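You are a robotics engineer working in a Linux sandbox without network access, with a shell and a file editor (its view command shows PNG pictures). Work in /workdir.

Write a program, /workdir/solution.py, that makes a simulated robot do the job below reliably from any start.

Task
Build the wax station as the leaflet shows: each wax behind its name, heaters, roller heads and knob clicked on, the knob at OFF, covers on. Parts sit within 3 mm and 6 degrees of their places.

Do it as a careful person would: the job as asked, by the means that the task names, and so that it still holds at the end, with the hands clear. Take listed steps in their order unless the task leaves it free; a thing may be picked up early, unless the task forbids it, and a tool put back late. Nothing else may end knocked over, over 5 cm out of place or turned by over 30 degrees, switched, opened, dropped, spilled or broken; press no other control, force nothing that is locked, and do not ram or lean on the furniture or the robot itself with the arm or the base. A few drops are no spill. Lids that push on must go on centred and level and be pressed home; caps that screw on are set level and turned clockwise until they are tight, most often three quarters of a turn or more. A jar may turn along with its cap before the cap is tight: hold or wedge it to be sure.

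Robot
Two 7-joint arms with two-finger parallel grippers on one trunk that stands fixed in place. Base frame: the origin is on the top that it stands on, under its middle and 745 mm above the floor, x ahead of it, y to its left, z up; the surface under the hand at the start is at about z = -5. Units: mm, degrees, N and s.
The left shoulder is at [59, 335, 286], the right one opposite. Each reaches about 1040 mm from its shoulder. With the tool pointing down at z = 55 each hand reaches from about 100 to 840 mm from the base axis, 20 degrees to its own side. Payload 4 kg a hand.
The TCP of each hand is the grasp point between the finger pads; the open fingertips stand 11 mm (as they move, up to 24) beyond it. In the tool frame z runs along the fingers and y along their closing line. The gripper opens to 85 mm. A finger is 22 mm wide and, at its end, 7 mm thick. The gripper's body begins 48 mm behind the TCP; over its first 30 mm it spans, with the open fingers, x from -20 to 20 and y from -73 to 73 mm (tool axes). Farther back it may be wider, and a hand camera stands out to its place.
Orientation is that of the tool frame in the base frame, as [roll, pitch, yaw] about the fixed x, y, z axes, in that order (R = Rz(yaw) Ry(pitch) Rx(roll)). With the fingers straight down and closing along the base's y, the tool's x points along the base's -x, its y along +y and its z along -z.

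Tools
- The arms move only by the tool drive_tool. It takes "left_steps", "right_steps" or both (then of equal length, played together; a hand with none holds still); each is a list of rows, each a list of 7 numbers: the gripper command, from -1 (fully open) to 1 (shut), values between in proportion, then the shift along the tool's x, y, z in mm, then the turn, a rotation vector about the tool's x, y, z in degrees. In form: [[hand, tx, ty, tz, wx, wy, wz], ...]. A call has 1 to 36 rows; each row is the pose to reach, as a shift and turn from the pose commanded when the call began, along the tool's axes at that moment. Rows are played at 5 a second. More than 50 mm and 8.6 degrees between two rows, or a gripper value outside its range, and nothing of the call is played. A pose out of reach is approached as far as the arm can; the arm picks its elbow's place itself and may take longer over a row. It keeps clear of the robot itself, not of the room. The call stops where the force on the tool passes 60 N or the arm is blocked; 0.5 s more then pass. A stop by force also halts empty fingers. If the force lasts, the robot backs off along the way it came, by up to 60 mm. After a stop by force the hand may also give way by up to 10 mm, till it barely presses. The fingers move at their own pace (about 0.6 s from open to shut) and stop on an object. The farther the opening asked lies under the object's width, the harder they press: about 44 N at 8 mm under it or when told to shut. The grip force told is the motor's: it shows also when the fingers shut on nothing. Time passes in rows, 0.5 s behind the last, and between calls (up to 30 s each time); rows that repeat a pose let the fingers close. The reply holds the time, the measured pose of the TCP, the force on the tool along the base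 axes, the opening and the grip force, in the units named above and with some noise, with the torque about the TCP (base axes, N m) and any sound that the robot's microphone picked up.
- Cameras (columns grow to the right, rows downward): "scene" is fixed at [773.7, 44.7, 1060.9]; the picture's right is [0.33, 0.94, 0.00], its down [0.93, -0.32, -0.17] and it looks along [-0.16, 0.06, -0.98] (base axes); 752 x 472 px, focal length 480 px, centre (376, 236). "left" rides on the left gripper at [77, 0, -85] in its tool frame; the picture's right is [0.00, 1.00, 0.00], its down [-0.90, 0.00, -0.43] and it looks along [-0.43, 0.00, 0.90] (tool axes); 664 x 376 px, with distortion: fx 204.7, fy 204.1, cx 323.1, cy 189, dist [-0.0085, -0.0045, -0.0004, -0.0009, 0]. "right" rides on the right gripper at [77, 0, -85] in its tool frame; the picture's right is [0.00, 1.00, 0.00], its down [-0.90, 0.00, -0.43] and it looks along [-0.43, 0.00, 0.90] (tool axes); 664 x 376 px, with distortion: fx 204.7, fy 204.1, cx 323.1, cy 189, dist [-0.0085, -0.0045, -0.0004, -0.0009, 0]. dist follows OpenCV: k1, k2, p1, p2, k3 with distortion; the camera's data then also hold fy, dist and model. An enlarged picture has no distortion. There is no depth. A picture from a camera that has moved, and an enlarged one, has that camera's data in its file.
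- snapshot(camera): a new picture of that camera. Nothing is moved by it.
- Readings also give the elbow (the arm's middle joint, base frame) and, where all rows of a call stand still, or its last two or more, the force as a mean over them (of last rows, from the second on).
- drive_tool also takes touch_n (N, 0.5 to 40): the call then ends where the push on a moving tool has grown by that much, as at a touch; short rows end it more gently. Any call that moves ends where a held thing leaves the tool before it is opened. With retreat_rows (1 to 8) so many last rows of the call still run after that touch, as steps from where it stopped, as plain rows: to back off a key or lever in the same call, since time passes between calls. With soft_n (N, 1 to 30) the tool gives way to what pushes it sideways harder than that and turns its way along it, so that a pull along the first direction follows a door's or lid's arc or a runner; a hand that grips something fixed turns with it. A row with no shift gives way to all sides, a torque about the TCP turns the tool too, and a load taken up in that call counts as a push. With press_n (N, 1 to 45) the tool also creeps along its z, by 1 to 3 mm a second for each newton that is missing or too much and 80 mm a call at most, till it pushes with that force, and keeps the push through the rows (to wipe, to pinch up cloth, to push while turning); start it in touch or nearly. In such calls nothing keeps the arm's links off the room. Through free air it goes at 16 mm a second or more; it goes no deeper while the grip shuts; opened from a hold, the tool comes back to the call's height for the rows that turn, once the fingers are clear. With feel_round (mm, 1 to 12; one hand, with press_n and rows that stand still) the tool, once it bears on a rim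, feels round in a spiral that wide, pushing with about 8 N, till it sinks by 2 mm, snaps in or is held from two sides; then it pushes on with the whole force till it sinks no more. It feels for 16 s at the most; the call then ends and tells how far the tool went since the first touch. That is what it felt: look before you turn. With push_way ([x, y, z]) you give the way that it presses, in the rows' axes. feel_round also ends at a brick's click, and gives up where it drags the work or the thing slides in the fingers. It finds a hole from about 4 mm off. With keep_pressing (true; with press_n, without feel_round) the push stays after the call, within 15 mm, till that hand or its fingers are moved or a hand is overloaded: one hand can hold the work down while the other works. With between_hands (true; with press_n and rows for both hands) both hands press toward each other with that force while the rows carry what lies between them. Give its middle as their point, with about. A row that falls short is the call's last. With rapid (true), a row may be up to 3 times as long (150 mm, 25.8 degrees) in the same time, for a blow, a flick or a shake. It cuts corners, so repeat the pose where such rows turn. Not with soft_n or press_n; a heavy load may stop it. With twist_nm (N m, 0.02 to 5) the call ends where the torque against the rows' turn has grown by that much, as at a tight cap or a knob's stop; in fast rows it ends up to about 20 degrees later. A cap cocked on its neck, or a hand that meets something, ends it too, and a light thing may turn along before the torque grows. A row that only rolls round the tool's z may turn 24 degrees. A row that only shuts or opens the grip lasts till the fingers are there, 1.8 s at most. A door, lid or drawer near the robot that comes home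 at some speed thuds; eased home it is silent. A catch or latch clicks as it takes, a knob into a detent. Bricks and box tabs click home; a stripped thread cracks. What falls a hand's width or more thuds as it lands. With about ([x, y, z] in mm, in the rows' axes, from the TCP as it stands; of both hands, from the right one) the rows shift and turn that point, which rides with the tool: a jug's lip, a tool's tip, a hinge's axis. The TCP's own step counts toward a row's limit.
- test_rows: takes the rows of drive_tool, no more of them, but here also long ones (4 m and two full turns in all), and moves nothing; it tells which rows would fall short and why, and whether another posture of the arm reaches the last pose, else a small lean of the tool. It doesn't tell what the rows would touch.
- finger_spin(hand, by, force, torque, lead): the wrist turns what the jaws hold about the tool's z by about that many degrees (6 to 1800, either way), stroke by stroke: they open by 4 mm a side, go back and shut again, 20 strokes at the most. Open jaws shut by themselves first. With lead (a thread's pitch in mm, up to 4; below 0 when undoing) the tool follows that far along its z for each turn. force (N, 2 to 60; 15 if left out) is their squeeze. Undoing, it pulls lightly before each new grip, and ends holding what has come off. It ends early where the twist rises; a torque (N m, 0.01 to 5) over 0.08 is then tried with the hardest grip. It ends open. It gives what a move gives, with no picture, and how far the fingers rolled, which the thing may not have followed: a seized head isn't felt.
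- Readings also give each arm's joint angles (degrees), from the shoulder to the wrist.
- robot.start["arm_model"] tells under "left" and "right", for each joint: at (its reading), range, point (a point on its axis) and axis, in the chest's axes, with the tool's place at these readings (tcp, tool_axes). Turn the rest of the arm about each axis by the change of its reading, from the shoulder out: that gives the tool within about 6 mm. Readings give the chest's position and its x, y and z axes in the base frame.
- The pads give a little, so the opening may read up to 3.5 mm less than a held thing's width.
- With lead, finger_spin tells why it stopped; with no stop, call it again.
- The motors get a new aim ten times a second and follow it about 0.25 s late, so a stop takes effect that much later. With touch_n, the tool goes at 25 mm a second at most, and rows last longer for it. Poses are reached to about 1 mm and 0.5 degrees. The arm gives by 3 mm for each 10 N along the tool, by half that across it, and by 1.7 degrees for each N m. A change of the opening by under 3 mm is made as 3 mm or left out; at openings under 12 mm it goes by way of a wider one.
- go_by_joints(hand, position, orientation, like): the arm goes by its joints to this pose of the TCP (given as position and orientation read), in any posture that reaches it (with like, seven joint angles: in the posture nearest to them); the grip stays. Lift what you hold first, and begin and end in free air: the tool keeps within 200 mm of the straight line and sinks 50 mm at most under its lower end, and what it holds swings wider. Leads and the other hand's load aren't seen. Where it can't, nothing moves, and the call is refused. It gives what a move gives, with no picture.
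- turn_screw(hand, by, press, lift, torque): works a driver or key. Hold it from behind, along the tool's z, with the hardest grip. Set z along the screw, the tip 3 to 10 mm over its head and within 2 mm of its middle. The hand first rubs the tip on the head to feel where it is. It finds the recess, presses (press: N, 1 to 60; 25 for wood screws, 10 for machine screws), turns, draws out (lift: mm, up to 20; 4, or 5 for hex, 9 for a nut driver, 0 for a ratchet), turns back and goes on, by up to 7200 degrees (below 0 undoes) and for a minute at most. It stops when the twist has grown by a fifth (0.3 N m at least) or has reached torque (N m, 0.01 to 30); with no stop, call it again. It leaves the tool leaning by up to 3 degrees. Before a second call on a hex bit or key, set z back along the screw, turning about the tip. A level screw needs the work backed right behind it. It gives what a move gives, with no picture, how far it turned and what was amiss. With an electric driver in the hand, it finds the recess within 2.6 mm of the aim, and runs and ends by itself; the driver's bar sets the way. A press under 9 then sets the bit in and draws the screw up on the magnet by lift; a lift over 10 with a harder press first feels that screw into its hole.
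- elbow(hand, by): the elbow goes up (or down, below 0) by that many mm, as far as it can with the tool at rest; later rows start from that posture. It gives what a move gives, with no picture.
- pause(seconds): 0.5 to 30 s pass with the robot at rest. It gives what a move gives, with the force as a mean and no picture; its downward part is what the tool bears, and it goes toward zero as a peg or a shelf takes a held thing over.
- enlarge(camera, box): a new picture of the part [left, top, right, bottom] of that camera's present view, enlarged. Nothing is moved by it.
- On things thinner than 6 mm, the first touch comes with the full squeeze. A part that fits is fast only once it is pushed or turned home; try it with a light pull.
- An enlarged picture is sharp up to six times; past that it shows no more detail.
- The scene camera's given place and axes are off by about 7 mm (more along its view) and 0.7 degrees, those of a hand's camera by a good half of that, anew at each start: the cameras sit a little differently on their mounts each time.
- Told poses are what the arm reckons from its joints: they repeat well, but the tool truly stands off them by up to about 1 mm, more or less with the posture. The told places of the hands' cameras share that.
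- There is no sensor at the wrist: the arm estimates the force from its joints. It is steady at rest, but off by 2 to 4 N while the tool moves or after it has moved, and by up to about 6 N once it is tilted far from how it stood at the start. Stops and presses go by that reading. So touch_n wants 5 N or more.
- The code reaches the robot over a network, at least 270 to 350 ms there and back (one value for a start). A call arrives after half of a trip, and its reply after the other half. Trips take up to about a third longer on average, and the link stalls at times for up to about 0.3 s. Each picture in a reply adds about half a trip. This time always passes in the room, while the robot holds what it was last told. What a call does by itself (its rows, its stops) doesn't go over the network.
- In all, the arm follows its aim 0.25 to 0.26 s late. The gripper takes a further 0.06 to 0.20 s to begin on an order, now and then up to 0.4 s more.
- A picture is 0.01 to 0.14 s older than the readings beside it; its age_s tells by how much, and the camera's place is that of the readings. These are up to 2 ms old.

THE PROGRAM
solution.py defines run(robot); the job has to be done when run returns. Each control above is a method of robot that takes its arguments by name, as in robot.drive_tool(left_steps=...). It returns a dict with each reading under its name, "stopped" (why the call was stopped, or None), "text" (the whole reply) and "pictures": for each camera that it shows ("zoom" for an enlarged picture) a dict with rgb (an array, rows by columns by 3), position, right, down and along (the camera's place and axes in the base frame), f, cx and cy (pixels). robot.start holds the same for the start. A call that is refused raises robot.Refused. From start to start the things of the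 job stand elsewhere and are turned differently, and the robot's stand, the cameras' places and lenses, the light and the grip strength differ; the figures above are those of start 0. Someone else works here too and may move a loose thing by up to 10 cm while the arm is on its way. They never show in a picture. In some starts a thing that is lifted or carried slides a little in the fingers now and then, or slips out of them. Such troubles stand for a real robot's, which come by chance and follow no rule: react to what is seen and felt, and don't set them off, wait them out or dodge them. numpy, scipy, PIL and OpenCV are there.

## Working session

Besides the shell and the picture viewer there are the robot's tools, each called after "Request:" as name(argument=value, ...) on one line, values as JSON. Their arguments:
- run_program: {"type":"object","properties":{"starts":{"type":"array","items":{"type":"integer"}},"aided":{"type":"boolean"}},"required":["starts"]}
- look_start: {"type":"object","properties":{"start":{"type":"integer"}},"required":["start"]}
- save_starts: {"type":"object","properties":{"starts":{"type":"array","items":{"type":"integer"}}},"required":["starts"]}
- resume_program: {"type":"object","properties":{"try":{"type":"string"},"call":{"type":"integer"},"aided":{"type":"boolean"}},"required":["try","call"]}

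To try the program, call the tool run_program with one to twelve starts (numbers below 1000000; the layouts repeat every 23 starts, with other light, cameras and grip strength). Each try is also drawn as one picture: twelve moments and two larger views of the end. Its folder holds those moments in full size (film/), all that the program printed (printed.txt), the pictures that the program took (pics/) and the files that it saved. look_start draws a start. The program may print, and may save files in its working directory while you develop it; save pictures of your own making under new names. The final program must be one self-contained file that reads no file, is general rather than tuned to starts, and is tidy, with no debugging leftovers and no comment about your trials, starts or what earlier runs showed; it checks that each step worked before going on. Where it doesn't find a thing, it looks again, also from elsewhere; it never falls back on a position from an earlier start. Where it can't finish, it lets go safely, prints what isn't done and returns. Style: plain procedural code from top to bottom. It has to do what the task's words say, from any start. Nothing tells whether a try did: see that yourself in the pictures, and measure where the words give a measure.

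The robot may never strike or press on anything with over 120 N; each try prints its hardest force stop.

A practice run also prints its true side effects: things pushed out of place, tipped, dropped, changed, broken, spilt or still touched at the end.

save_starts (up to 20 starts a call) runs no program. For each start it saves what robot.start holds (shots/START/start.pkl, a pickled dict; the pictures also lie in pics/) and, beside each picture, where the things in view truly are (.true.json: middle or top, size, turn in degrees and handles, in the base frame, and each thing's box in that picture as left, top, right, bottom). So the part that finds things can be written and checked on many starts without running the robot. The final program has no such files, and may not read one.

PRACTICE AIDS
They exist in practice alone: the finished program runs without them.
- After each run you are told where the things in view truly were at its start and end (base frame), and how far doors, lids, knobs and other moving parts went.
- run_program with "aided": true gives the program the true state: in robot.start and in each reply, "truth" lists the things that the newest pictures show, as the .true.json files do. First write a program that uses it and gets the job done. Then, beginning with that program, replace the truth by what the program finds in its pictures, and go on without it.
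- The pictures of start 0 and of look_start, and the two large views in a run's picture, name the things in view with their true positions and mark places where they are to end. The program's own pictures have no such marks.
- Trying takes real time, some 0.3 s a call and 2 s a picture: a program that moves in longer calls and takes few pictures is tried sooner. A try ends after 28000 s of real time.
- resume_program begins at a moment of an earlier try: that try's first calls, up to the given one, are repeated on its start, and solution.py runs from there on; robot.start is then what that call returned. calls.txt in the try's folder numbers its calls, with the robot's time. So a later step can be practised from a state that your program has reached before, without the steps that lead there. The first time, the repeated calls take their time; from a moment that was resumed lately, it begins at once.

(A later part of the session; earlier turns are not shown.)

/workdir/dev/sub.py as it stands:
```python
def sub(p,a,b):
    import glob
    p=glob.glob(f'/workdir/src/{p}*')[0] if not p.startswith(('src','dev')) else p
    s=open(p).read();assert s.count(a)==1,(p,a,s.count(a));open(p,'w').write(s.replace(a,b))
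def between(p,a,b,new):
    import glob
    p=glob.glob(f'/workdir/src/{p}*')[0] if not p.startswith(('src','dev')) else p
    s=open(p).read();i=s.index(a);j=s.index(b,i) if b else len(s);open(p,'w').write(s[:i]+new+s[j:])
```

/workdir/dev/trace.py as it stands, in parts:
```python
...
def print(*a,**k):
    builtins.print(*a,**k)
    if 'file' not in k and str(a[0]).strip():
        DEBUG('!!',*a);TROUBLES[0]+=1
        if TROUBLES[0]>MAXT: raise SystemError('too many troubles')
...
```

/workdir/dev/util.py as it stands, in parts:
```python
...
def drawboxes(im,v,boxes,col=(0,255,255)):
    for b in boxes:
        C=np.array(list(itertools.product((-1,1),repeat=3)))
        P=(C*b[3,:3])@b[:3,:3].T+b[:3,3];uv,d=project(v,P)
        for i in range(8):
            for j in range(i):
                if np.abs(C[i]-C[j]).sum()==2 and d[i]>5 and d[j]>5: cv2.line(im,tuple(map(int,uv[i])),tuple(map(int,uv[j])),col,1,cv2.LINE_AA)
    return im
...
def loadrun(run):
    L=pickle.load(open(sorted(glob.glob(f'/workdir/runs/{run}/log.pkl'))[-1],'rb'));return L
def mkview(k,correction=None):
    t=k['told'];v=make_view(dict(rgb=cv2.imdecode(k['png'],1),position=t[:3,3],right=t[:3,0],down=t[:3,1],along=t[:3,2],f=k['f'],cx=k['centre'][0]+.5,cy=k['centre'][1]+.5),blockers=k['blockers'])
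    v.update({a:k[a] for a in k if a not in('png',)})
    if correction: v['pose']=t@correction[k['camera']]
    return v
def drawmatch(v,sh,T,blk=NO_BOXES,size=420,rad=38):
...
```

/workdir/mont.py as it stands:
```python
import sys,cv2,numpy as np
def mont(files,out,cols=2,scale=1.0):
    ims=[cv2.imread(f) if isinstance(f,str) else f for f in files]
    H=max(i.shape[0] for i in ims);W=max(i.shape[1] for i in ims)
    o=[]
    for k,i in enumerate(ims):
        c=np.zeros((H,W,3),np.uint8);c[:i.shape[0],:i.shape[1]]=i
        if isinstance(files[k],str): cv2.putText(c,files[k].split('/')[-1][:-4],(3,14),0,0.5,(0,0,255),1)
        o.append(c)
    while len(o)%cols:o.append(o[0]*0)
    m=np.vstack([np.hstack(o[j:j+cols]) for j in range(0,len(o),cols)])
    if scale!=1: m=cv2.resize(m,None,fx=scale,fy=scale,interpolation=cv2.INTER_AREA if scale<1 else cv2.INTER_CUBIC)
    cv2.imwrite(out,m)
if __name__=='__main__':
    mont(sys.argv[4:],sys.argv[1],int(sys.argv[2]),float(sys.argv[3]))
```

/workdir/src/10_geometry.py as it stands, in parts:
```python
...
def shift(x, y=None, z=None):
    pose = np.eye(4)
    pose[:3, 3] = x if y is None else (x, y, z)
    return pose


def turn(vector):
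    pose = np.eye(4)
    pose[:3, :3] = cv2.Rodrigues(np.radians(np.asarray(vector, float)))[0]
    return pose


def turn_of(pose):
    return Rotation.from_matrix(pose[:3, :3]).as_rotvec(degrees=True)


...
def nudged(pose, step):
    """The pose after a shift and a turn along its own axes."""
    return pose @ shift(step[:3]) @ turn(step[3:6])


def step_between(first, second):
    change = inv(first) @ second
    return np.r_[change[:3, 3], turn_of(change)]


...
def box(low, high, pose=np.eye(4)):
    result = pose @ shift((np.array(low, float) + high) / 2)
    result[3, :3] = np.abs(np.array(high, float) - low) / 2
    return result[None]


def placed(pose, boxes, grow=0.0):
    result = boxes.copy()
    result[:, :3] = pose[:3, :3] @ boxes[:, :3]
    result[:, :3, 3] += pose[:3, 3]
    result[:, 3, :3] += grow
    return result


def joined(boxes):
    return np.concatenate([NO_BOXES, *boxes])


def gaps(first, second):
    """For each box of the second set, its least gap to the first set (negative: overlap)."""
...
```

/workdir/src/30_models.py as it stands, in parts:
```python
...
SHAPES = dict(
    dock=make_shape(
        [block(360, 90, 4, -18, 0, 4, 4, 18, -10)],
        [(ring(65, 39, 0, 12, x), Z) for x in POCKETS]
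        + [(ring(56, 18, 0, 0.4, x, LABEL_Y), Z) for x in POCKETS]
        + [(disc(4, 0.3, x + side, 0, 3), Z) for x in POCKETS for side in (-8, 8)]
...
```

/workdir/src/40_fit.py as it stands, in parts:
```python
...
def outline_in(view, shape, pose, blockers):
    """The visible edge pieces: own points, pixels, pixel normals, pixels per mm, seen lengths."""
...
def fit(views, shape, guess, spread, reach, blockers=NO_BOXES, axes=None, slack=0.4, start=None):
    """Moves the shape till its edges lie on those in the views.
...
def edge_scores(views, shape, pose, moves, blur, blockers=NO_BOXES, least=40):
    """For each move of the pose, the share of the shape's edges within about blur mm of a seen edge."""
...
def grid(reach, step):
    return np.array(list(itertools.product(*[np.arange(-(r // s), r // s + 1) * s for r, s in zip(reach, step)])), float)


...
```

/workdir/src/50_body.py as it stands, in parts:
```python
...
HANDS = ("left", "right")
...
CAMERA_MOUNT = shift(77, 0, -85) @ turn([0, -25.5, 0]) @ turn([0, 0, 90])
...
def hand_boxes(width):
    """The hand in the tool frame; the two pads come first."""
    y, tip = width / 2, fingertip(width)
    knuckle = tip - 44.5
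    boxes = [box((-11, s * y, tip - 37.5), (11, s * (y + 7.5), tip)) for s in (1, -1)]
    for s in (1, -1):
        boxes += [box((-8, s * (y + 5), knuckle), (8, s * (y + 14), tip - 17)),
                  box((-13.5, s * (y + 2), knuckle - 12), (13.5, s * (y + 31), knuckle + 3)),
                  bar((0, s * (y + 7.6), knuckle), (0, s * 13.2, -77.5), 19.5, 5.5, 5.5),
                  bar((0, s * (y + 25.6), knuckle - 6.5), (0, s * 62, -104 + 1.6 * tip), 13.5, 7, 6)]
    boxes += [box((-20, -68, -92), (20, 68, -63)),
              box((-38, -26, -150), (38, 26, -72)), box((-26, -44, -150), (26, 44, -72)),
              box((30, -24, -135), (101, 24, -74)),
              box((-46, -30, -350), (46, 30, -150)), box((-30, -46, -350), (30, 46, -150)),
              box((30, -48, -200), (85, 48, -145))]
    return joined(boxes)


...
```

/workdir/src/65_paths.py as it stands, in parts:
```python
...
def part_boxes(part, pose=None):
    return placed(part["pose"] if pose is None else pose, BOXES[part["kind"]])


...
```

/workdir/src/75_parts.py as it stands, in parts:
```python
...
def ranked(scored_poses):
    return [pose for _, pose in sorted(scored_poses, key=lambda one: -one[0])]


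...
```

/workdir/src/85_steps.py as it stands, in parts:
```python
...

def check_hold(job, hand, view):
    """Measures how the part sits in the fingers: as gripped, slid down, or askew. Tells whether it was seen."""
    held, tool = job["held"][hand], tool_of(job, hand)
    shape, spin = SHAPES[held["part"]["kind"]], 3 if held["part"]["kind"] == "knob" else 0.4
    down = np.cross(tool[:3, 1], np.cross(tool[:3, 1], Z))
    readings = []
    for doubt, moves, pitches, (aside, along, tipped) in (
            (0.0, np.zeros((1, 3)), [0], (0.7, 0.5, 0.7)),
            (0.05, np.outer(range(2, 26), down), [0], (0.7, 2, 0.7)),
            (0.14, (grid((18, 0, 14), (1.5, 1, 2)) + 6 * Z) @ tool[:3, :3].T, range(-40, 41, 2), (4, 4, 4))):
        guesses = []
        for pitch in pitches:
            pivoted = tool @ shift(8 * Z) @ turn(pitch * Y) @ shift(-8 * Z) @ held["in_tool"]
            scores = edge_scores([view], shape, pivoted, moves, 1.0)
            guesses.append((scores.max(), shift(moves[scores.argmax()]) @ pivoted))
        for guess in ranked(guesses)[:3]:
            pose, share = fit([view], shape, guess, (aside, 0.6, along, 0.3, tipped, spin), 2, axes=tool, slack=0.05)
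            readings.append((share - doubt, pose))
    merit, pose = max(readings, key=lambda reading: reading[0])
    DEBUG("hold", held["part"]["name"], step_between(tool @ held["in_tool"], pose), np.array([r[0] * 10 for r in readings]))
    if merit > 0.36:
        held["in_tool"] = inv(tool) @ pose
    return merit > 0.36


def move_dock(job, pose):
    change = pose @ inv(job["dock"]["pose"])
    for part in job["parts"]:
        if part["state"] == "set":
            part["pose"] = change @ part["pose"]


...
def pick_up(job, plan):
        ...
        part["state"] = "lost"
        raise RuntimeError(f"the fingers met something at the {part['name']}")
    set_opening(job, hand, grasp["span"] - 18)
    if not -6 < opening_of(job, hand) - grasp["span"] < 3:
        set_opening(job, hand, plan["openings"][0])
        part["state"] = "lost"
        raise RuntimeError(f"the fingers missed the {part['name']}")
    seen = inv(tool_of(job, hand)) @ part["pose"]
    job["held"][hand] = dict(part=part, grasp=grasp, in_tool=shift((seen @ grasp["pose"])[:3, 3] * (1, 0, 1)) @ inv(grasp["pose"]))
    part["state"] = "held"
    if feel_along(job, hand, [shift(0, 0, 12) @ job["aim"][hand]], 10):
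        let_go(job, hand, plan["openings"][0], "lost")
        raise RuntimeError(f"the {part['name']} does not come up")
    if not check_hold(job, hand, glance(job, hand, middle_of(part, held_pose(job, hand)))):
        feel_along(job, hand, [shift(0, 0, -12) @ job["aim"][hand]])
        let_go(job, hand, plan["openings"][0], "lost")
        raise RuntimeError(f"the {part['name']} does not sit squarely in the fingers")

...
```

Request:
run_program(starts=[2], aided=true)

```text
start 2: the program ran to its end; ended at 60 s after 25 calls; force stops 0; side effects: none; picture: runs/016_start2/film.png
truly, at the start (base frame, mm): honey wax cartridge middle [333.0, 317.0, 52.0], turned -15.0 degrees; roller cover middle [627.0, 175.0, 35.0], turned 84.0 degrees; rose wax cartridge middle [414.0, 114.0, 60.0], turned 156.0 degrees; roller cover middle [636.0, 267.0, 35.0], turned 84.0 degrees; aloe wax cartridge middle [439.0, 201.0, 60.0], turned 106.0 degrees; roller cover middle [562.0, 182.0, 35.0], turned 84.0 degrees; azure wax cartridge middle [493.0, 300.0, 60.0], turned -58.0 degrees; roller cover middle [571.0, 273.0, 35.0], turned 84.0 degrees; cartridge heater middle [442.0, -298.0, 46.0], turned 84.0 degrees; roller head middle [576.0, -312.0, 15.0], turned 84.0 degrees; cartridge heater middle [432.0, -390.0, 46.0], turned 84.0 degrees; roller head middle [567.0, -404.0, 15.0], turned 84.0 degrees; cartridge heater middle [367.0, -291.0, 46.0], turned 84.0 degrees; roller head middle [511.0, -306.0, 15.0], turned 84.0 degrees; cartridge heater middle [358.0, -382.0, 46.0], turned 84.0 degrees; roller head middle [496.0, -379.0, 15.0], turned -103.0 degrees
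truly, at the end (base frame, mm): honey wax cartridge middle [333.0, 317.0, 52.0], turned -15.0 degrees; roller cover middle [627.0, 175.0, 35.0], turned 84.0 degrees; rose wax cartridge middle [414.0, 114.0, 60.0], turned 156.0 degrees; roller cover middle [636.0, 267.0, 35.0], turned 84.0 degrees; aloe wax cartridge middle [439.0, 201.0, 60.0], turned 106.0 degrees; roller cover middle [562.0, 182.0, 35.0], turned 84.0 degrees; azure wax cartridge middle [493.0, 300.0, 60.0], turned -58.0 degrees; roller cover middle [571.0, 273.0, 35.0], turned 84.0 degrees; cartridge heater middle [442.0, -298.0, 46.0], turned 84.0 degrees; roller head middle [576.0, -312.0, 15.0], turned 84.0 degrees; cartridge heater middle [432.0, -390.0, 46.0], turned 84.0 degrees; roller head middle [567.0, -404.0, 15.0], turned 84.0 degrees; cartridge heater middle [367.0, -291.0, 46.0], turned 84.0 degrees; roller head middle [511.0, -306.0, 15.0], turned 84.0 degrees; cartridge heater middle [358.0, -382.0, 46.0], turned 84.0 degrees; roller head middle [496.0, -379.0, 15.0], turned -103.0 degrees
```

```bash
cd /workdir && cat > dev/m_body2.py <<'E'
exec(open('/workdir/dev/util.py').read())
L=loadrun('016_start2');C=loadrun('013_start2')['job']['correction'];ims=[]
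for k in L['views']:
    v=mkview(k,C);T=pickle.loads(k['state'])['aim']['left']
    im=(255*(v['rgb'][...,::-1]/255.)**.7).astype(np.uint8);s=1.6
    im=cv2.resize(im,None,fx=s,fy=s);v=dict(v,f=v['f']*s,centre=(v['centre']+.5)*s-.5)
    drawboxes(im,v,placed(T,hand_boxes(85)[13:]),(0,0,255));ims.append(im[:,310:750])
mont(ims,'pics/a.png',3,1)
E
rm -f pics/a.png; python3 dev/m_body2.py
```

```text
(no output)
```

View /workdir/pics/a.png

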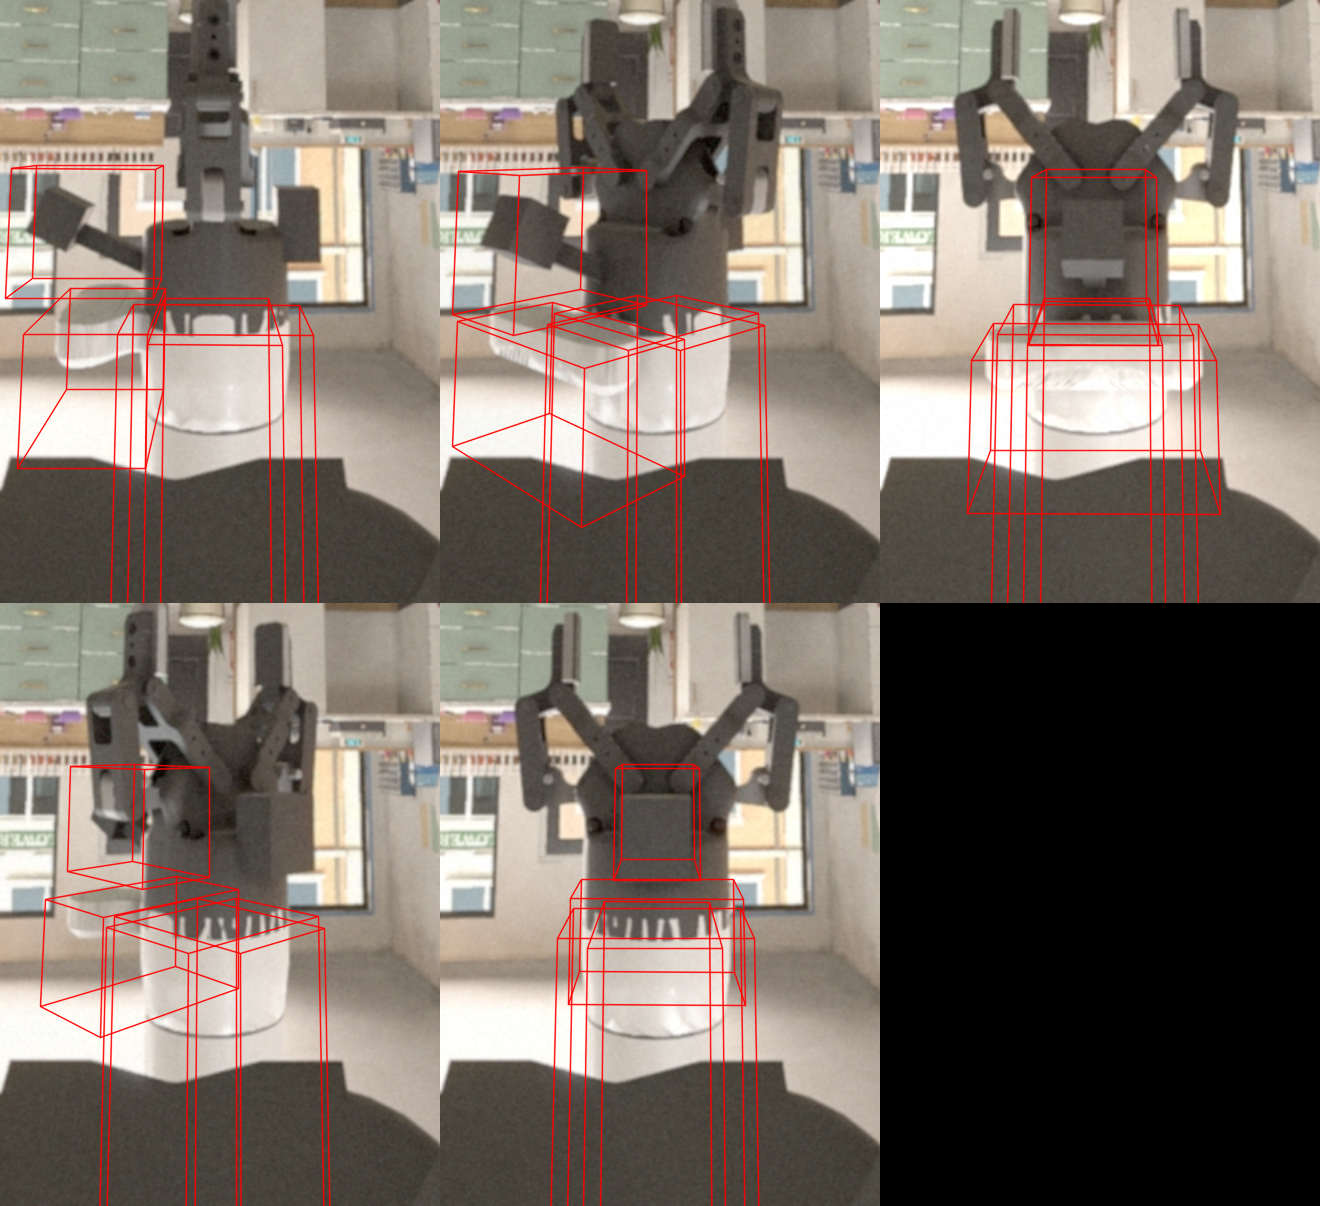

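```bash
cd /workdir && cat > /tmp/e.py <<'E'
exec(open('dev/sub.py').read())
sub('50','''    boxes += [box((-20, -68, -92), (20, 68, -63)),
              box((-38, -26, -150), (38, 26, -72)), box((-26, -44, -150), (26, 44, -72)),
              box((30, -24, -135), (101, 24, -74)),''','''    boxes += [box((-20, -68, -92), (20, 68, -63)), box((-20, -28, -92), (20, 28, -52)),
              box((-38, -26, -150), (38, 26, -90)), box((-26, -44, -150), (26, 44, -72)),
              box((30, -24, -135), (101, 24, -74)), box((-60, -21, -128), (-30, 21, -82)),''')
between('85','def check_hold(','def move_dock(','''def check_hold(job, hand, view):
    """Measures how the part sits in the fingers. Tells whether it was seen.

    It may sit as gripped, slid down, slid aside or askew; the less likely a case, the better it has to fit.
    """
    held, tool = job["held"][hand], tool_of(job, hand)
    shape, spin = SHAPES[held["part"]["kind"]], 3 if held["part"]["kind"] == "knob" else 0.4
    downward = np.outer(range(2, 26), np.cross(tool[:3, 1], np.cross(tool[:3, 1], Z)))
    anywhere = (grid((18, 0, 14), (1.5, 1, 2)) + 6 * Z) @ tool[:3, :3].T
    readings = []
    for doubt, moves, pitches, (aside, along, tipped) in ((0.0, np.zeros((1, 3)), [0], (0.7, 0.5, 0.4)),
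                                                          (0.05, downward, [0], (0.7, 2, 0.4)),
                                                          (0.14, anywhere, [0], (2, 2, 0.4)),
                                                          (0.24, anywhere, range(-40, 41, 2), (4, 4, 4))):
        guesses = []
        for pitch in pitches:
            pivoted = tool @ shift(8 * Z) @ turn(pitch * Y) @ shift(-8 * Z) @ held["as_gripped"]
            scores = edge_scores([view], shape, pivoted, moves, 1.0)
            guesses.append((scores.max(), shift(moves[scores.argmax()]) @ pivoted))
        for guess in ranked(guesses)[:3]:
            pose, share = fit([view], shape, guess, (aside, 0.6, along, 0.3, tipped, spin), 2, axes=tool, slack=0.05)
            readings.append((share - doubt, pose))
    merit, pose = max(readings, key=lambda reading: reading[0])
    DEBUG("hold", held["part"]["name"], step_between(tool @ held["as_gripped"], pose), np.array([r[0] * 10 for r in readings]))
    if merit > 0.33:
        held["in_tool"] = inv(tool) @ pose
    return merit > 0.33


''')
sub('85','''    job["held"][hand] = dict(part=part, grasp=grasp, in_tool=shift((seen @ grasp["pose"])[:3, 3] * (1, 0, 1)) @ inv(grasp["pose"]))
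''','''    centred = shift((seen @ grasp["pose"])[:3, 3] * (1, 0, 1)) @ inv(grasp["pose"])
    job["held"][hand] = dict(part=part, grasp=grasp, as_gripped=centred, in_tool=centred)
''')
E
python3 /tmp/e.py; cat > dev/m_hold.py <<'E'
exec(open('/workdir/dev/util.py').read())
def DEBUG(_,name,step,m):
    S.setdefault(name.split()[-1],[]).append(np.r_[step,m[0]])
    if abs(step).max()>1.6 or m.argmax()>0 or m.max()<5: print(n,name,step.round(1),m.round(1))
def tool_of(job,hand): return v['tool']
S={}
for run in sys.argv[1:]:
    L=loadrun(run);print(run);anchor=None
    for n,k in enumerate(L['views']):
        J=pickle.loads(k['state']);h=k['camera']
        if h=='scene' or not J['held'][h]: anchor=None;continue
        H=J['held'][h]
        if anchor is None: anchor=H['in_tool']
        H.setdefault('as_gripped',anchor);v=mkview(k)
        body=placed(v['tool'],hand_boxes(round(k['width'][h])));v['blockers']=body[gaps(box((-1,-1,-1),(1,1,1),v['tool']@CAMERA_MOUNT),body)>2]
        check_hold(J,h,v)
for k,a in S.items(): print(k,len(a),np.median(a,0),np.percentile(abs(np.array(a)),90,axis=0)[:6])
E
python3 dev/m_hold.py 015_start22 015_start17 015_start6 013_start2
```

```text
015_start22
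88 rose wax [-3.5  0.3 -1.6 -0.2  0.  -0. ] [8.  9.  5.2 5.  4.6 4.8]
89 rose wax [-1.6  0.3 -4.1 -0.2 -0.1 -0. ] [5.8 8.1 6.8 5.2 5.7 6.1]
95 rose wax [-0.4 -0.2  0.9  0.1  0.3  0.1] [7.9 8.  6.8 4.7 5.4 5.8]
110 roller head [ 0.3 -0.4 -0.8  0.   0.1  0. ] [7.8 7.9 6.7 5.6 5.7 4.9]
111 roller head [ 2.1 -0.2 -0.7 -0.   0.1 -0.1] [7.3 6.8 5.9 4.9 4.9 5. ]
112 roller head [ 2.5 -0.1 -0.4 -0.   0.   0.1] [4.5 5.9 5.9 4.9 4.2 4.4]
155 cover [ 0.3 -0.4  0.3  0.  -0.8  0. ] [7.  7.1 6.2 5.  5.3 5.4]
161 cover [ 0.5 -0.1  0.3  0.1 -0.7 -0. ] [6.7 6.7 5.1 4.2 4.4 4.7]
015_start17
88 honey wax [-0.1  2.3 -0.2  0.7  0.   0.1] [8.2 8.4 7.6 6.6 6.6 6.9]
146 cover [ 1.4 -0.1  0.9  0.1 -0.2 -0.3] [4.7 4.1 4.8 3.2 3.6 3.9]
147 cover [ 3.4 -0.1 -0.2  0.   0.2  0.2] [4.6 4.3 5.3 3.9 4.2 3.4]
152 cover [-3.7  0.  -1.2 -0.   0.1  0.3] [4.2 4.3 4.5 3.6 3.6 4.4]
158 cover [ 3.8  0.1 -0.3  0.1  0.1 -0. ] [5.  4.4 5.1 4.4 4.4 4.1]
015_start6
82 honey wax [-0.3 -0.3 -2.2  0.2  0.2  0. ] [6.4 7.2 6.3 5.3 4.4 5.3]
83 honey wax [-0.4  0.  -1.7  0.2  0.2  0.1] [6.8 7.  6.2 5.1 5.2 3.4]
013_start2
44 heater [  1.1  -0.3 -11.2  -0.3   0.1  -0.2] [2.6 8.  7.1 6.1 6.1 6.1]
45 heater [  1.5  -0.6 -11.1  -0.3  -0.   -0.1] [3.4 7.9 7.  6.  6.  4.4]
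93 roller head [-0.5  0.  -0.  -0.  -0.  -0.1] [4.8 4.3 3.4 2.3 2.5 2. ]
knob 11 [-0.13 -0.12  0.04  0.01 -0.   -0.03  7.38] [0.31 0.48 0.24 0.03 0.04 0.38]
heater 55 [-0.09 -0.09  0.23  0.18  0.06 -0.02  8.8 ] [0.84 0.53 0.84 0.47 0.3  0.21]
wax 57 [-0.11 -0.04  0.11  0.13  0.13 -0.01  7.92] [0.76 0.69 0.85 0.41 0.31 0.18]
head 40 [-0.06 -0.21 -0.15  0.01  0.   -0.03  6.62] [0.55 0.55 0.44 0.04 0.06 0.08]
cover 45 [0.16 0.02 0.25 0.03 0.01 0.13 6.78] [0.91 0.37 0.96 0.12 0.72 0.3 ]
```

```bash
cd /workdir && cat > /tmp/t.py <<'E'
exec(open('/workdir/dev/util.py').read())
ims=[]
for run,ns in(('015_start17',(145,146,147,152,158)),('015_start22',(136,138,110,112))):
    L=loadrun(run);anchor=None
    for n,k in enumerate(L['views']):
        J=pickle.loads(k['state']);h=k['camera']
        if h=='scene' or not J['held'][h]: anchor=None;continue
        H=J['held'][h]
        if anchor is None: anchor=H['in_tool']
        if n in ns:
            v=mkview(k);im=drawmatch(v,SHAPES[H['part']['kind']],v['tool']@anchor,size=440,rad=75 if H['part']['kind']=='cover' else 40);cv2.putText(im,str(n),(5,25),0,.8,(0,0,255),2);ims.append(im)
mont(ims,'pics/a.png',3,1)
E
rm -f pics/a.png; python3 /tmp/t.py
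```

```text
(no output)
```

View /workdir/pics/a.png

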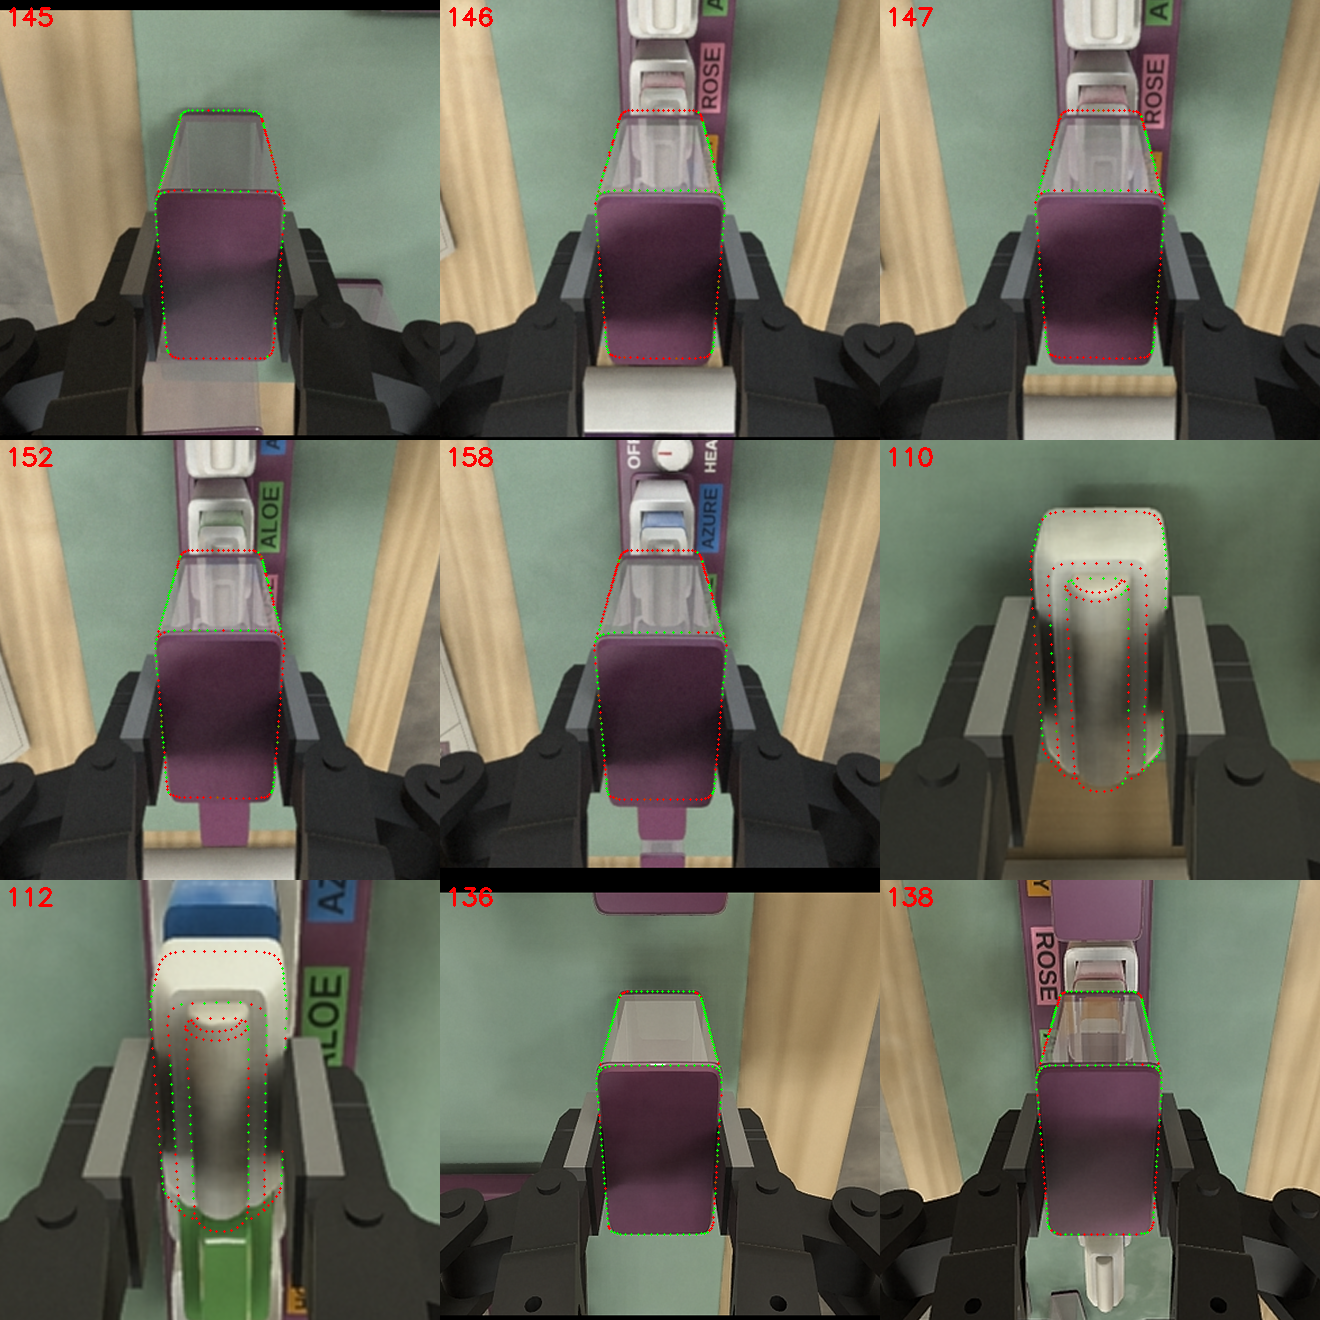

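```bash
cd /workdir && grep -E "hold cover|sits cover|touch" runs/015_start17/debug.txt | tail -26 | cut -c1-110; cat > /tmp/e.py <<'E'
exec(open('dev/sub.py').read())
between('85','    downward = np.outer','        guesses = []','''    near, far = [(grid(*span) + 2 * Z) @ tool[:3, :3].T for span in (((6, 0, 4), (0.5, 1, 1)), ((21, 0, 22), (1.5, 1, 2)))]
    readings = []
    for doubt, moves, pitches, (aside, along, tipped) in ((0.0, np.zeros((1, 3)), [0], (0.7, 0.5, 0.3)),
                                                          (0.03, near, [0], (1, 1, 0.3)),
                                                          (0.07, far, [0], (2, 2, 0.3)),
                                                          (0.22, far, range(-40, 41, 2), (4, 4, 4))):
''')
sub('85','It may sit as gripped, slid down, slid aside or askew;','It may sit as gripped, slid a little, slid far or askew;')
sub('dev/m_hold.py','if abs(step).max()>1.6 or m.argmax()>0 or m.max()<5','if abs(step).max()>1.3 or m.max()<5')
E
python3 /tmp/e.py; python3 dev/m_hold.py 015_start22 015_start17 015_start6 013_start2
```

```text
c501 v131 t1021 r1631 touch [0.4 -0.3 7.0 -0.1 0.0 0.1]
c523 v136 t1061 r1714 touch [0.7 -0.3 5.7 -0.1 0.1 -0.3]
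c541 v139 t1093 r1766 hold cover [-0.3 -0.1 0.3 0.2 0.2 -0.3] [6.8 6.1 5.2 6.7 5.9]
c545 v140 t1105 r1787 hold cover [1.0 -0.4 0.8 0.2 -1.5 -0.1] [6.2 4.5 4.9 4.9 5.3]
c547 v141 t1107 r1792 hold cover [0.5 -0.1 0.0 0.1 -0.1 -0.1] [6.1 5.9 5.0 4.4 5.0]
c548 v141 t1112 r1801 touch [0.4 -0.3 -0.4 -0.1 -0.0 -0.2]
c552 v142 t1118 r1814 sits cover [0.5 -1.1 -0.2 -0.0 -0.0 0.4] 0.88 1.0
c563 v145 t1138 r1841 hold cover [0.1 0.2 0.6 -0.1 0.2 -0.0] [7.3 5.8 6.2 6.2 6.2]
c567 v146 t1150 r1864 hold cover [1.2 0.0 0.7 -0.0 -1.5 0.1] [6.3 4.2 5.0 4.8 4.4]
c569 v147 t1153 r1868 hold cover [-0.0 0.2 0.6 0.0 -0.2 0.0] [7.0 6.6 5.7 5.0 5.8]
c570 v147 t1158 r1878 touch [0.7 0.4 0.3 -0.1 -0.1 0.0]
c574 v148 t1164 r1891 sits cover [-0.0 0.2 0.1 -0.0 0.0 0.5] 0.63 1.0
c582 v151 t1177 r1912 hold cover [-0.5 -0.3 0.2 0.1 0.1 0.1] [7.0 6.2 6.4 5.7 5.3]
c584 v152 t1182 r1921 hold cover [-0.6 0.3 0.5 -0.0 0.2 0.1] [6.2 5.0 4.4 4.1 4.4]
c586 v153 t1185 r1926 hold cover [0.2 0.2 -0.4 0.0 0.1 0.4] [6.2 5.7 5.1 4.9 4.4]
c587 v153 t1190 r1935 touch [-0.1 0.7 -0.9 0.1 -0.0 0.1]
c591 v154 t1195 r1950 sits cover [0.7 -0.2 0.1 0.0 0.0 0.1] 0.74 1.0
c601 v157 t1215 r1975 hold cover [-0.1 0.1 0.8 -0.0 -0.1 -0.0] [8.0 6.6 5.6 6.1 5.7]
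c605 v158 t1226 r1997 hold cover [1.3 0.4 0.9 -0.0 -1.2 0.0] [7.0 4.4 5.9 5.0 5.1]
c607 v159 t1229 r2002 hold cover [-0.3 -0.2 -0.5 0.1 0.8 0.1] [7.0 6.4 5.2 4.9 5.5]
c608 v159 t1234 r2013 touch [-0.4 0.2 -0.3 -0.1 0.1 0.1]
c612 v160 t1240 r2027 sits cover [1.1 -0.1 0.1 -0.0 0.1 -0.3] 0.58 1.0
c613 v161 t1240 r2028 sits cover [0.7 0.1 -0.3 -0.0 -0.1 0.1] 0.62 1.0
c617 v162 t1251 r2039 sits cover [0.2 0.4 0.2 -0.1 -0.1 -0.3] 0.86 1.0
c623 v163 t1268 r2056 sits cover [-1.1 -1.2 0.1 0.0 -0.1 0.2] 0.87 1.0
c625 v164 t1271 r2059 sits cover [-0.5 -1.6 -0.0 0.0 -0.0 0.1] 0.82 1.0
015_start22
88 rose wax [-2.9  0.3 -1.4 -0.2 -0.1 -0. ] [8.  9.  5.9 5.2 4.8 5. ]
89 rose wax [-3.2  0.2 -3.4 -0.2  0.  -0. ] [5.7 7.9 7.5 5.4 5.9 6.3]
111 roller head [ 2.1 -0.2 -0.7 -0.   0.1 -0.1] [7.3 7.  6.6 5.1 5.1 5.2]
112 roller head [ 2.1 -0.1 -1.2 -0.   0.   0. ] [4.5 6.8 6.6 5.1 4.4 4.6]
130 cover [ 1.6 -0.6 -1.2  0.  -0.5  0. ] [7.6 7.6 6.8 5.3 5.2 4.7]
137 cover [-1.5 -0.1 -2.9 -0.1  0.2 -0.1] [6.6 7.  6.6 5.1 4.5 5. ]
138 cover [-3.1  0.2 -2.2 -0.1 -0.  -0. ] [7.3 6.9 7.4 5.5 4.5 5.5]
142 cover [-2.2  0.2 -2.5 -0.1 -0.2 -0.2] [6.7 6.8 6.4 4.4 5.4 5. ]
143 cover [-2.8  0.1 -1.9 -0.1 -0.2 -0.1] [6.4 6.6 6.1 4.9 4.6 4.8]
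150 cover [ 2.1 -0.2 -1.8  0.1  0.2 -0.4] [6.8 7.  6.1 4.6 5.1 4.9]
015_start17
30 knob [-0.3  0.3 -0.3 -0.  -0.   1.5] [7.  7.  6.6 5.3 5.1 5.1]
46 heater [ 1.4 -0.1  0.8  0.3 -0.4 -0.2] [7.  7.  6.7 4.9 4.6 4.9]
82 honey wax [ 0.9 -1.4 -1.4  0.2  0.3  0.1] [8.5 8.6 8.1 6.6 3.7 6.6]
88 honey wax [-0.   2.2  0.3  0.6  0.   0.1] [7.4 8.5 8.3 6.8 6.8 7.1]
146 cover [ 1.4 -0.1  1.   0.1 -0.1 -0.3] [4.8 6.  5.5 3.4 3.8 4.1]
147 cover [ 3.4 -0.1 -0.2  0.   0.2  0.2] [4.5 5.5 6.  4.1 4.4 3.6]
152 cover [-3.5 -0.1 -1.   0.   0.   0.1] [4.3 5.1 4.8 3.8 3.8 4.6]
158 cover [ 3.8  0.1 -0.3  0.1  0.1 -0. ] [5.  6.2 5.8 4.6 4.6 4.3]
159 cover [ 3.4 -0.2 -0.7  0.1 -0.1 -0. ] [4.3 6.4 6.  4.2 4.5 4.8]
015_start6
82 honey wax [-0.3 -0.3 -2.1  0.2  0.1 -0. ] [6.4 7.4 7.  5.5 4.6 5.5]
83 honey wax [-0.4  0.  -1.7  0.2  0.2  0.1] [6.7 7.2 6.8 5.3 5.4 3.6]
106 roller head [-1.3  0.3 -1.6 -0.1 -0.  -0.1] [5.3 5.4 4.8 1.9 1.9 4.1]
120 cover [-2.2  0.1 -1.9  0.1 -0.2  0. ] [6.2 6.9 6.  5.  5.  5.3]
139 cover [ 1.4  0.1 -0.1 -0.1 -0.6  0. ] [6.8 6.8 7.  5.9 5.7 4.6]
013_start2
44 heater [  1.2  -0.3 -11.3  -0.3   0.   -0.1] [2.5 4.2 7.8 6.3 6.3 6.3]
45 heater [  1.6  -0.6 -11.2  -0.3  -0.1  -0.1] [3.4 4.4 7.7 6.2 6.2 4.6]
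93 roller head [-0.5  0.  -0.  -0.  -0.  -0.1] [4.8 4.6 4.1 2.5 2.7 2.2]
knob 11 [-0.14 -0.12  0.04  0.01 -0.   -0.03  7.38] [0.32 0.48 0.24 0.03 0.02 0.38]
heater 55 [-0.1  -0.08  0.22  0.15  0.05 -0.01  8.74] [0.82 0.59 0.84 0.47 0.28 0.21]
wax 57 [-0.09 -0.04  0.12  0.16  0.11 -0.01  7.84] [0.67 0.72 1.08 0.41 0.26 0.19]
head 40 [-0.11 -0.21 -0.19  0.01 -0.   -0.03  6.62] [0.57 0.57 0.67 0.04 0.04 0.11]
cover 45 [ 0.22  0.02  0.16  0.03 -0.01  0.07  6.73] [2.95 0.34 1.84 0.13 0.37 0.28]
```

```bash
cd /workdir && cat > /tmp/t.py <<'E'
exec(open('/workdir/dev/util.py').read())
L=loadrun('015_start17')
for h in HANDS:
    A=np.array([step_between(CAMERA_MOUNT,inv(k['tool'])@k['told']) for k in L['views'] if k['camera']==h]);print(A.mean(0),A.std(0))
for n in(145,146,147,157,158,159): k=L['views'][n];print(n,step_between(CAMERA_MOUNT,inv(k['tool'])@k['told']),k['f'],k['centre'],k['width'])
def canon(k):
    v=mkview(k);s=900/v['f'];M=np.array([[s,0,220-s*v['centre'][0]],[0,s,200-s*v['centre'][1]]]);return (255*(cv2.warpAffine(v['rgb'][...,::-1],M,(440,640),flags=cv2.INTER_CUBIC)/255.)**.7).astype(np.uint8)
ims=[]
for a,b in((145,146),(145,147),(151,152),(157,158),(157,159),(139,141)):
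    A,B=canon(L['views'][a]),canon(L['views'][b]);A[:,220:]=B[:,220:];ims.append(A)
mont(ims,'pics/a.png',3,1)
E
rm -f pics/a.png; python3 /tmp/t.py
```

```text
[-0.96  0.3   0.11  0.08  0.03  0.  ] [0.27 0.25 0.34 0.16 0.12 0.08]
[-0.05  0.44 -0.33  0.07  0.01 -0.01] [0.24 0.3  0.36 0.16 0.12 0.08]
145 [-0.85  0.13  0.22  0.2  -0.06 -0.04] 349.2 [333.2 130.1] {'left': 32.0, 'right': 42.8}
146 [-0.83  0.29  0.05 -0.17  0.06  0.04] 292.7 [331.9 171.5] {'left': 32.0, 'right': 42.8}
147 [-0.97  0.37 -0.32 -0.17  0.14 -0.01] 290.4 [331.  157.4] {'left': 32.0, 'right': 42.8}
157 [-1.    0.19  0.09  0.19 -0.07 -0.04] 347.0 [333.2 123.4] {'left': 32.0, 'right': 42.8}
158 [-1.49  1.18  0.16 -0.01  0.47  0.22] 292.2 [331.1 167.1] {'left': 32.0, 'right': 42.8}
159 [-1.13  0.24  0.31 -0.17  0.1   0.06] 289.8 [331.  152.2] {'left': 32.0, 'right': 42.8}
```

View /workdir/pics/a.png

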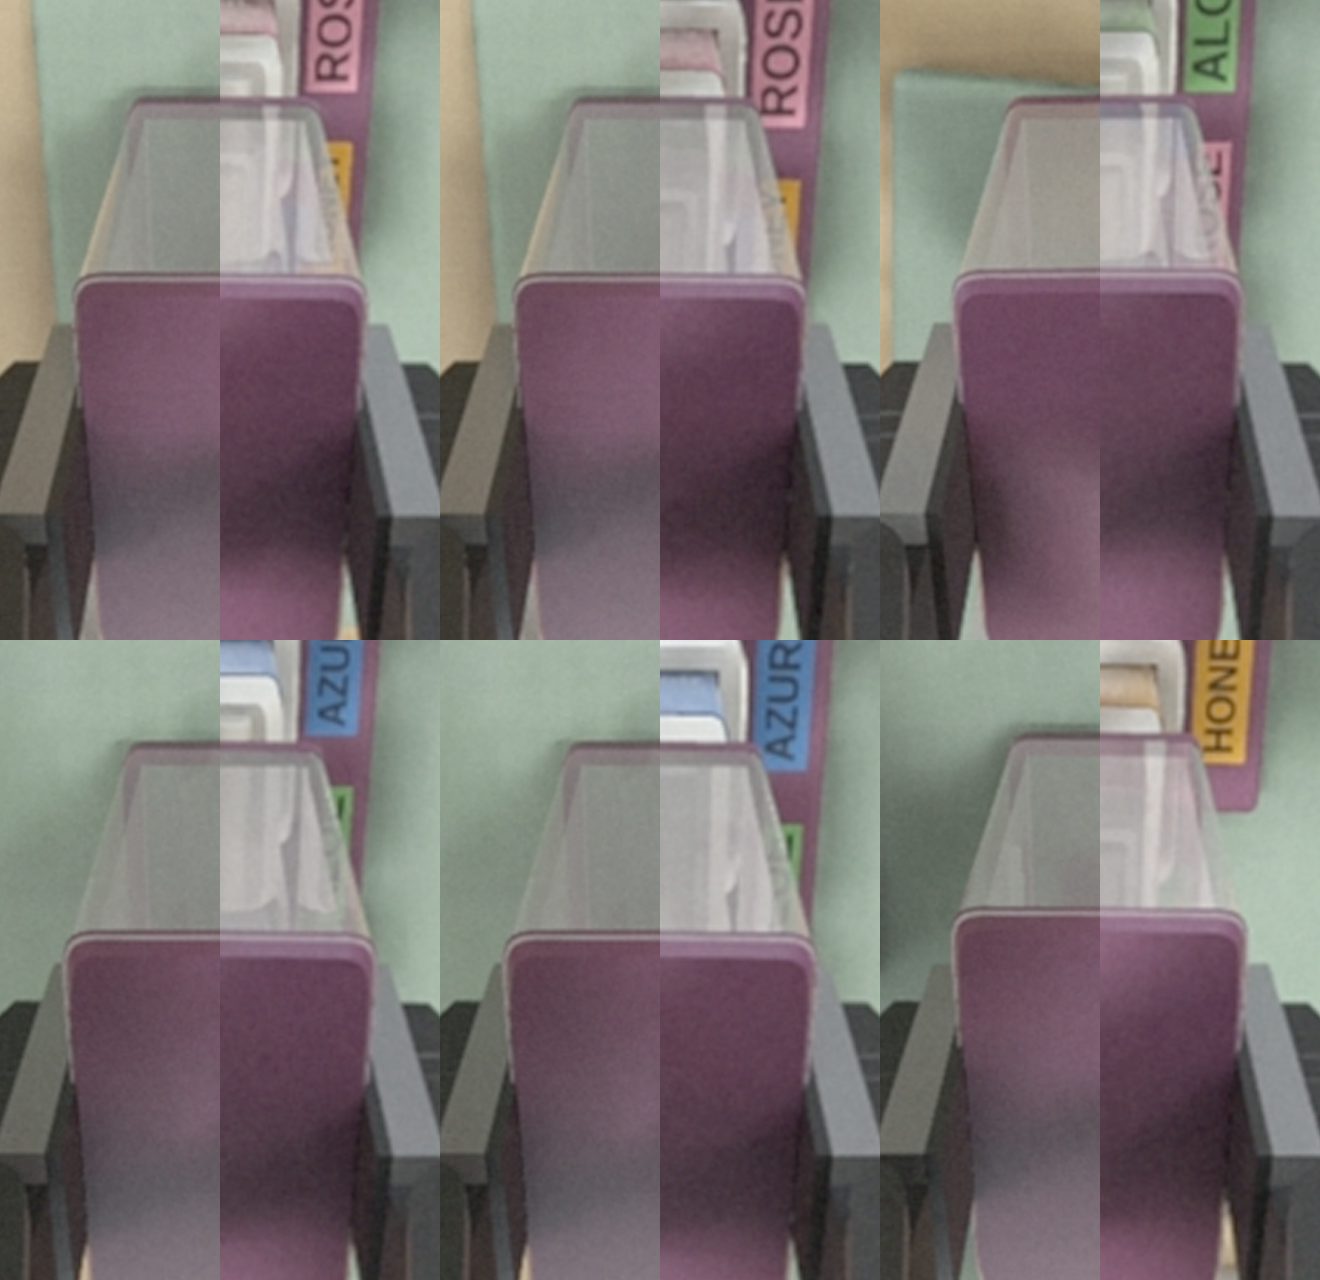

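```bash
cd /workdir && cat > /tmp/t.py <<'E'
exec(open('/workdir/dev/util.py').read())
for run in('015_start17','015_start22'):
  L=loadrun(run);dock=pickle.loads(L['views'][12]['state'])['dock']['pose']
  for h in HANDS:
    K=[k for k in L['views'] if k['camera']==h]
    A=np.array([step_between(CAMERA_MOUNT,inv(k['tool'])@k['told']) for k in K]);M=nudged(CAMERA_MOUNT,A.mean(0))
    # world-frame difference
    W=np.array([np.r_[k['told'][:3,3]-(k['tool']@M)[:3,3],turn_of(k['told']@inv(k['tool']@M))] for k in K]);print(run,h,'world diff',W.mean(0),W.std(0))
    print(np.round(K[20]['told'][:3,:3].T.ravel(),4).tolist())
    R=[]
    for k in K:
        J=pickle.loads(k['state'])
        if 'dock' not in J: continue
        v=mkview(k,L['job']['correction']);bl=joined([part_boxes(p) for p in J['parts'] if p['state'] in('set','loose') and p['kind']!='dock'])
        if J['held'][h]: bl=joined([bl,part_boxes(J['held'][h]['part'],k['tool']@J['held'][h]['in_tool'])])
        if outline_in(v,SHAPES['dock'],dock,bl)[4].sum()<500: continue
        p,s=fit([v],SHAPES['dock'],dock,(3,3,3,1,1,1),3,bl,slack=.01)
        if s<.7: continue
        p2=k['tool']@M@inv(k['told'])@p
        R.append(np.r_[step_between(dock,p),step_between(dock,p2)])
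    R=np.array(R);print(len(R),'cam',R[:,:6].std(0),'tool',R[:,6:].std(0))
E
python3 /tmp/t.py; python3 - <<'E'
import pickle
s=pickle.load(open('/workdir/shots/17/start.pkl','rb'));p=s['pictures']['left'];print({k:v for k,v in p.items() if k!='rgb'})
E
ls /workdir/runs/015_start17/pics | sed -n 100,103p; cat /workdir/runs/015_start17/pics/$(ls /workdir/runs/015_start17/pics | grep json | sed -n 50p)
```

```text
015_start17 left world diff [ 0.01 -0.02  0.   -0.16 -0.1  -0.01] [0.23 0.27 0.36 0.07 0.08 0.05]
[-0.9901, -0.1398, -0.0111, -0.1393, 0.9705, 0.1966, -0.0167, 0.1962, -0.9804]
41 cam [0.62 0.43 0.98 0.41 0.22 0.07] tool [0.72 0.64 0.84 0.41 0.23 0.09]
015_start17 right world diff [ 0.03 -0.07  0.01 -0.16 -0.09 -0.  ] [0.23 0.28 0.38 0.07 0.05 0.07]
[-0.9997, -0.0207, -0.0085, -0.0223, 0.957, 0.2892, 0.0021, 0.2893, -0.9572]
29 cam [0.83 0.48 1.02 0.39 0.24 0.07] tool [0.8  0.62 0.8  0.4  0.26 0.09]
015_start22 left world diff [-0.01  0.01  0.01 -0.01 -0.03  0.01] [0.22 0.25 0.32 0.06 0.05 0.04]
[-0.8679, -0.4008, -0.2934, -0.4831, 0.5436, 0.6864, -0.1156, 0.7375, -0.6654]
44 cam [0.41 0.59 0.45 0.31 0.16 0.06] tool [0.53 0.65 0.56 0.3  0.17 0.07]
015_start22 right world diff [-0.04 -0.06 -0.    0.   -0.06  0.  ] [0.23 0.28 0.25 0.08 0.04 0.04]
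[-0.0101, 0.9999, 0.0021, 0.9001, 0.0082, 0.4357, 0.4357, 0.0063, -0.9001]
29 cam [0.71 0.58 0.66 0.35 0.19 0.07] tool [0.74 0.63 0.77 0.33 0.25 0.08]
{'position': array([348. , 175.3, 402.1]), 'right': array([-1.0e-04,  1.0e+00, -3.9e-03]), 'down': array([0.9017, 0.0017, 0.4322]), 'along': array([ 0.4322, -0.0035, -0.9017]), 'f': 204.7, 'cx': 323.1, 'cy': 189.0, 'fy': 204.1, 'dist': array([-0.0085, -0.0045, -0.0004, -0.0009,  0.    ]), 'model': 'radial', 'age_s': 0.046}
206_zoom.png
209_zoom.json
209_zoom.png
213_zoom.json
{"position": [386.7, -269.4, 242.8], "right": [-0.9998, -0.0209, -0.0087], "down": [-0.0225, 0.9571, 0.289], "along": [0.0023, 0.2891, -0.9573], "f": 214.6, "cx": 326.4, "cy": 197.0, "age_s": 0.025}
```

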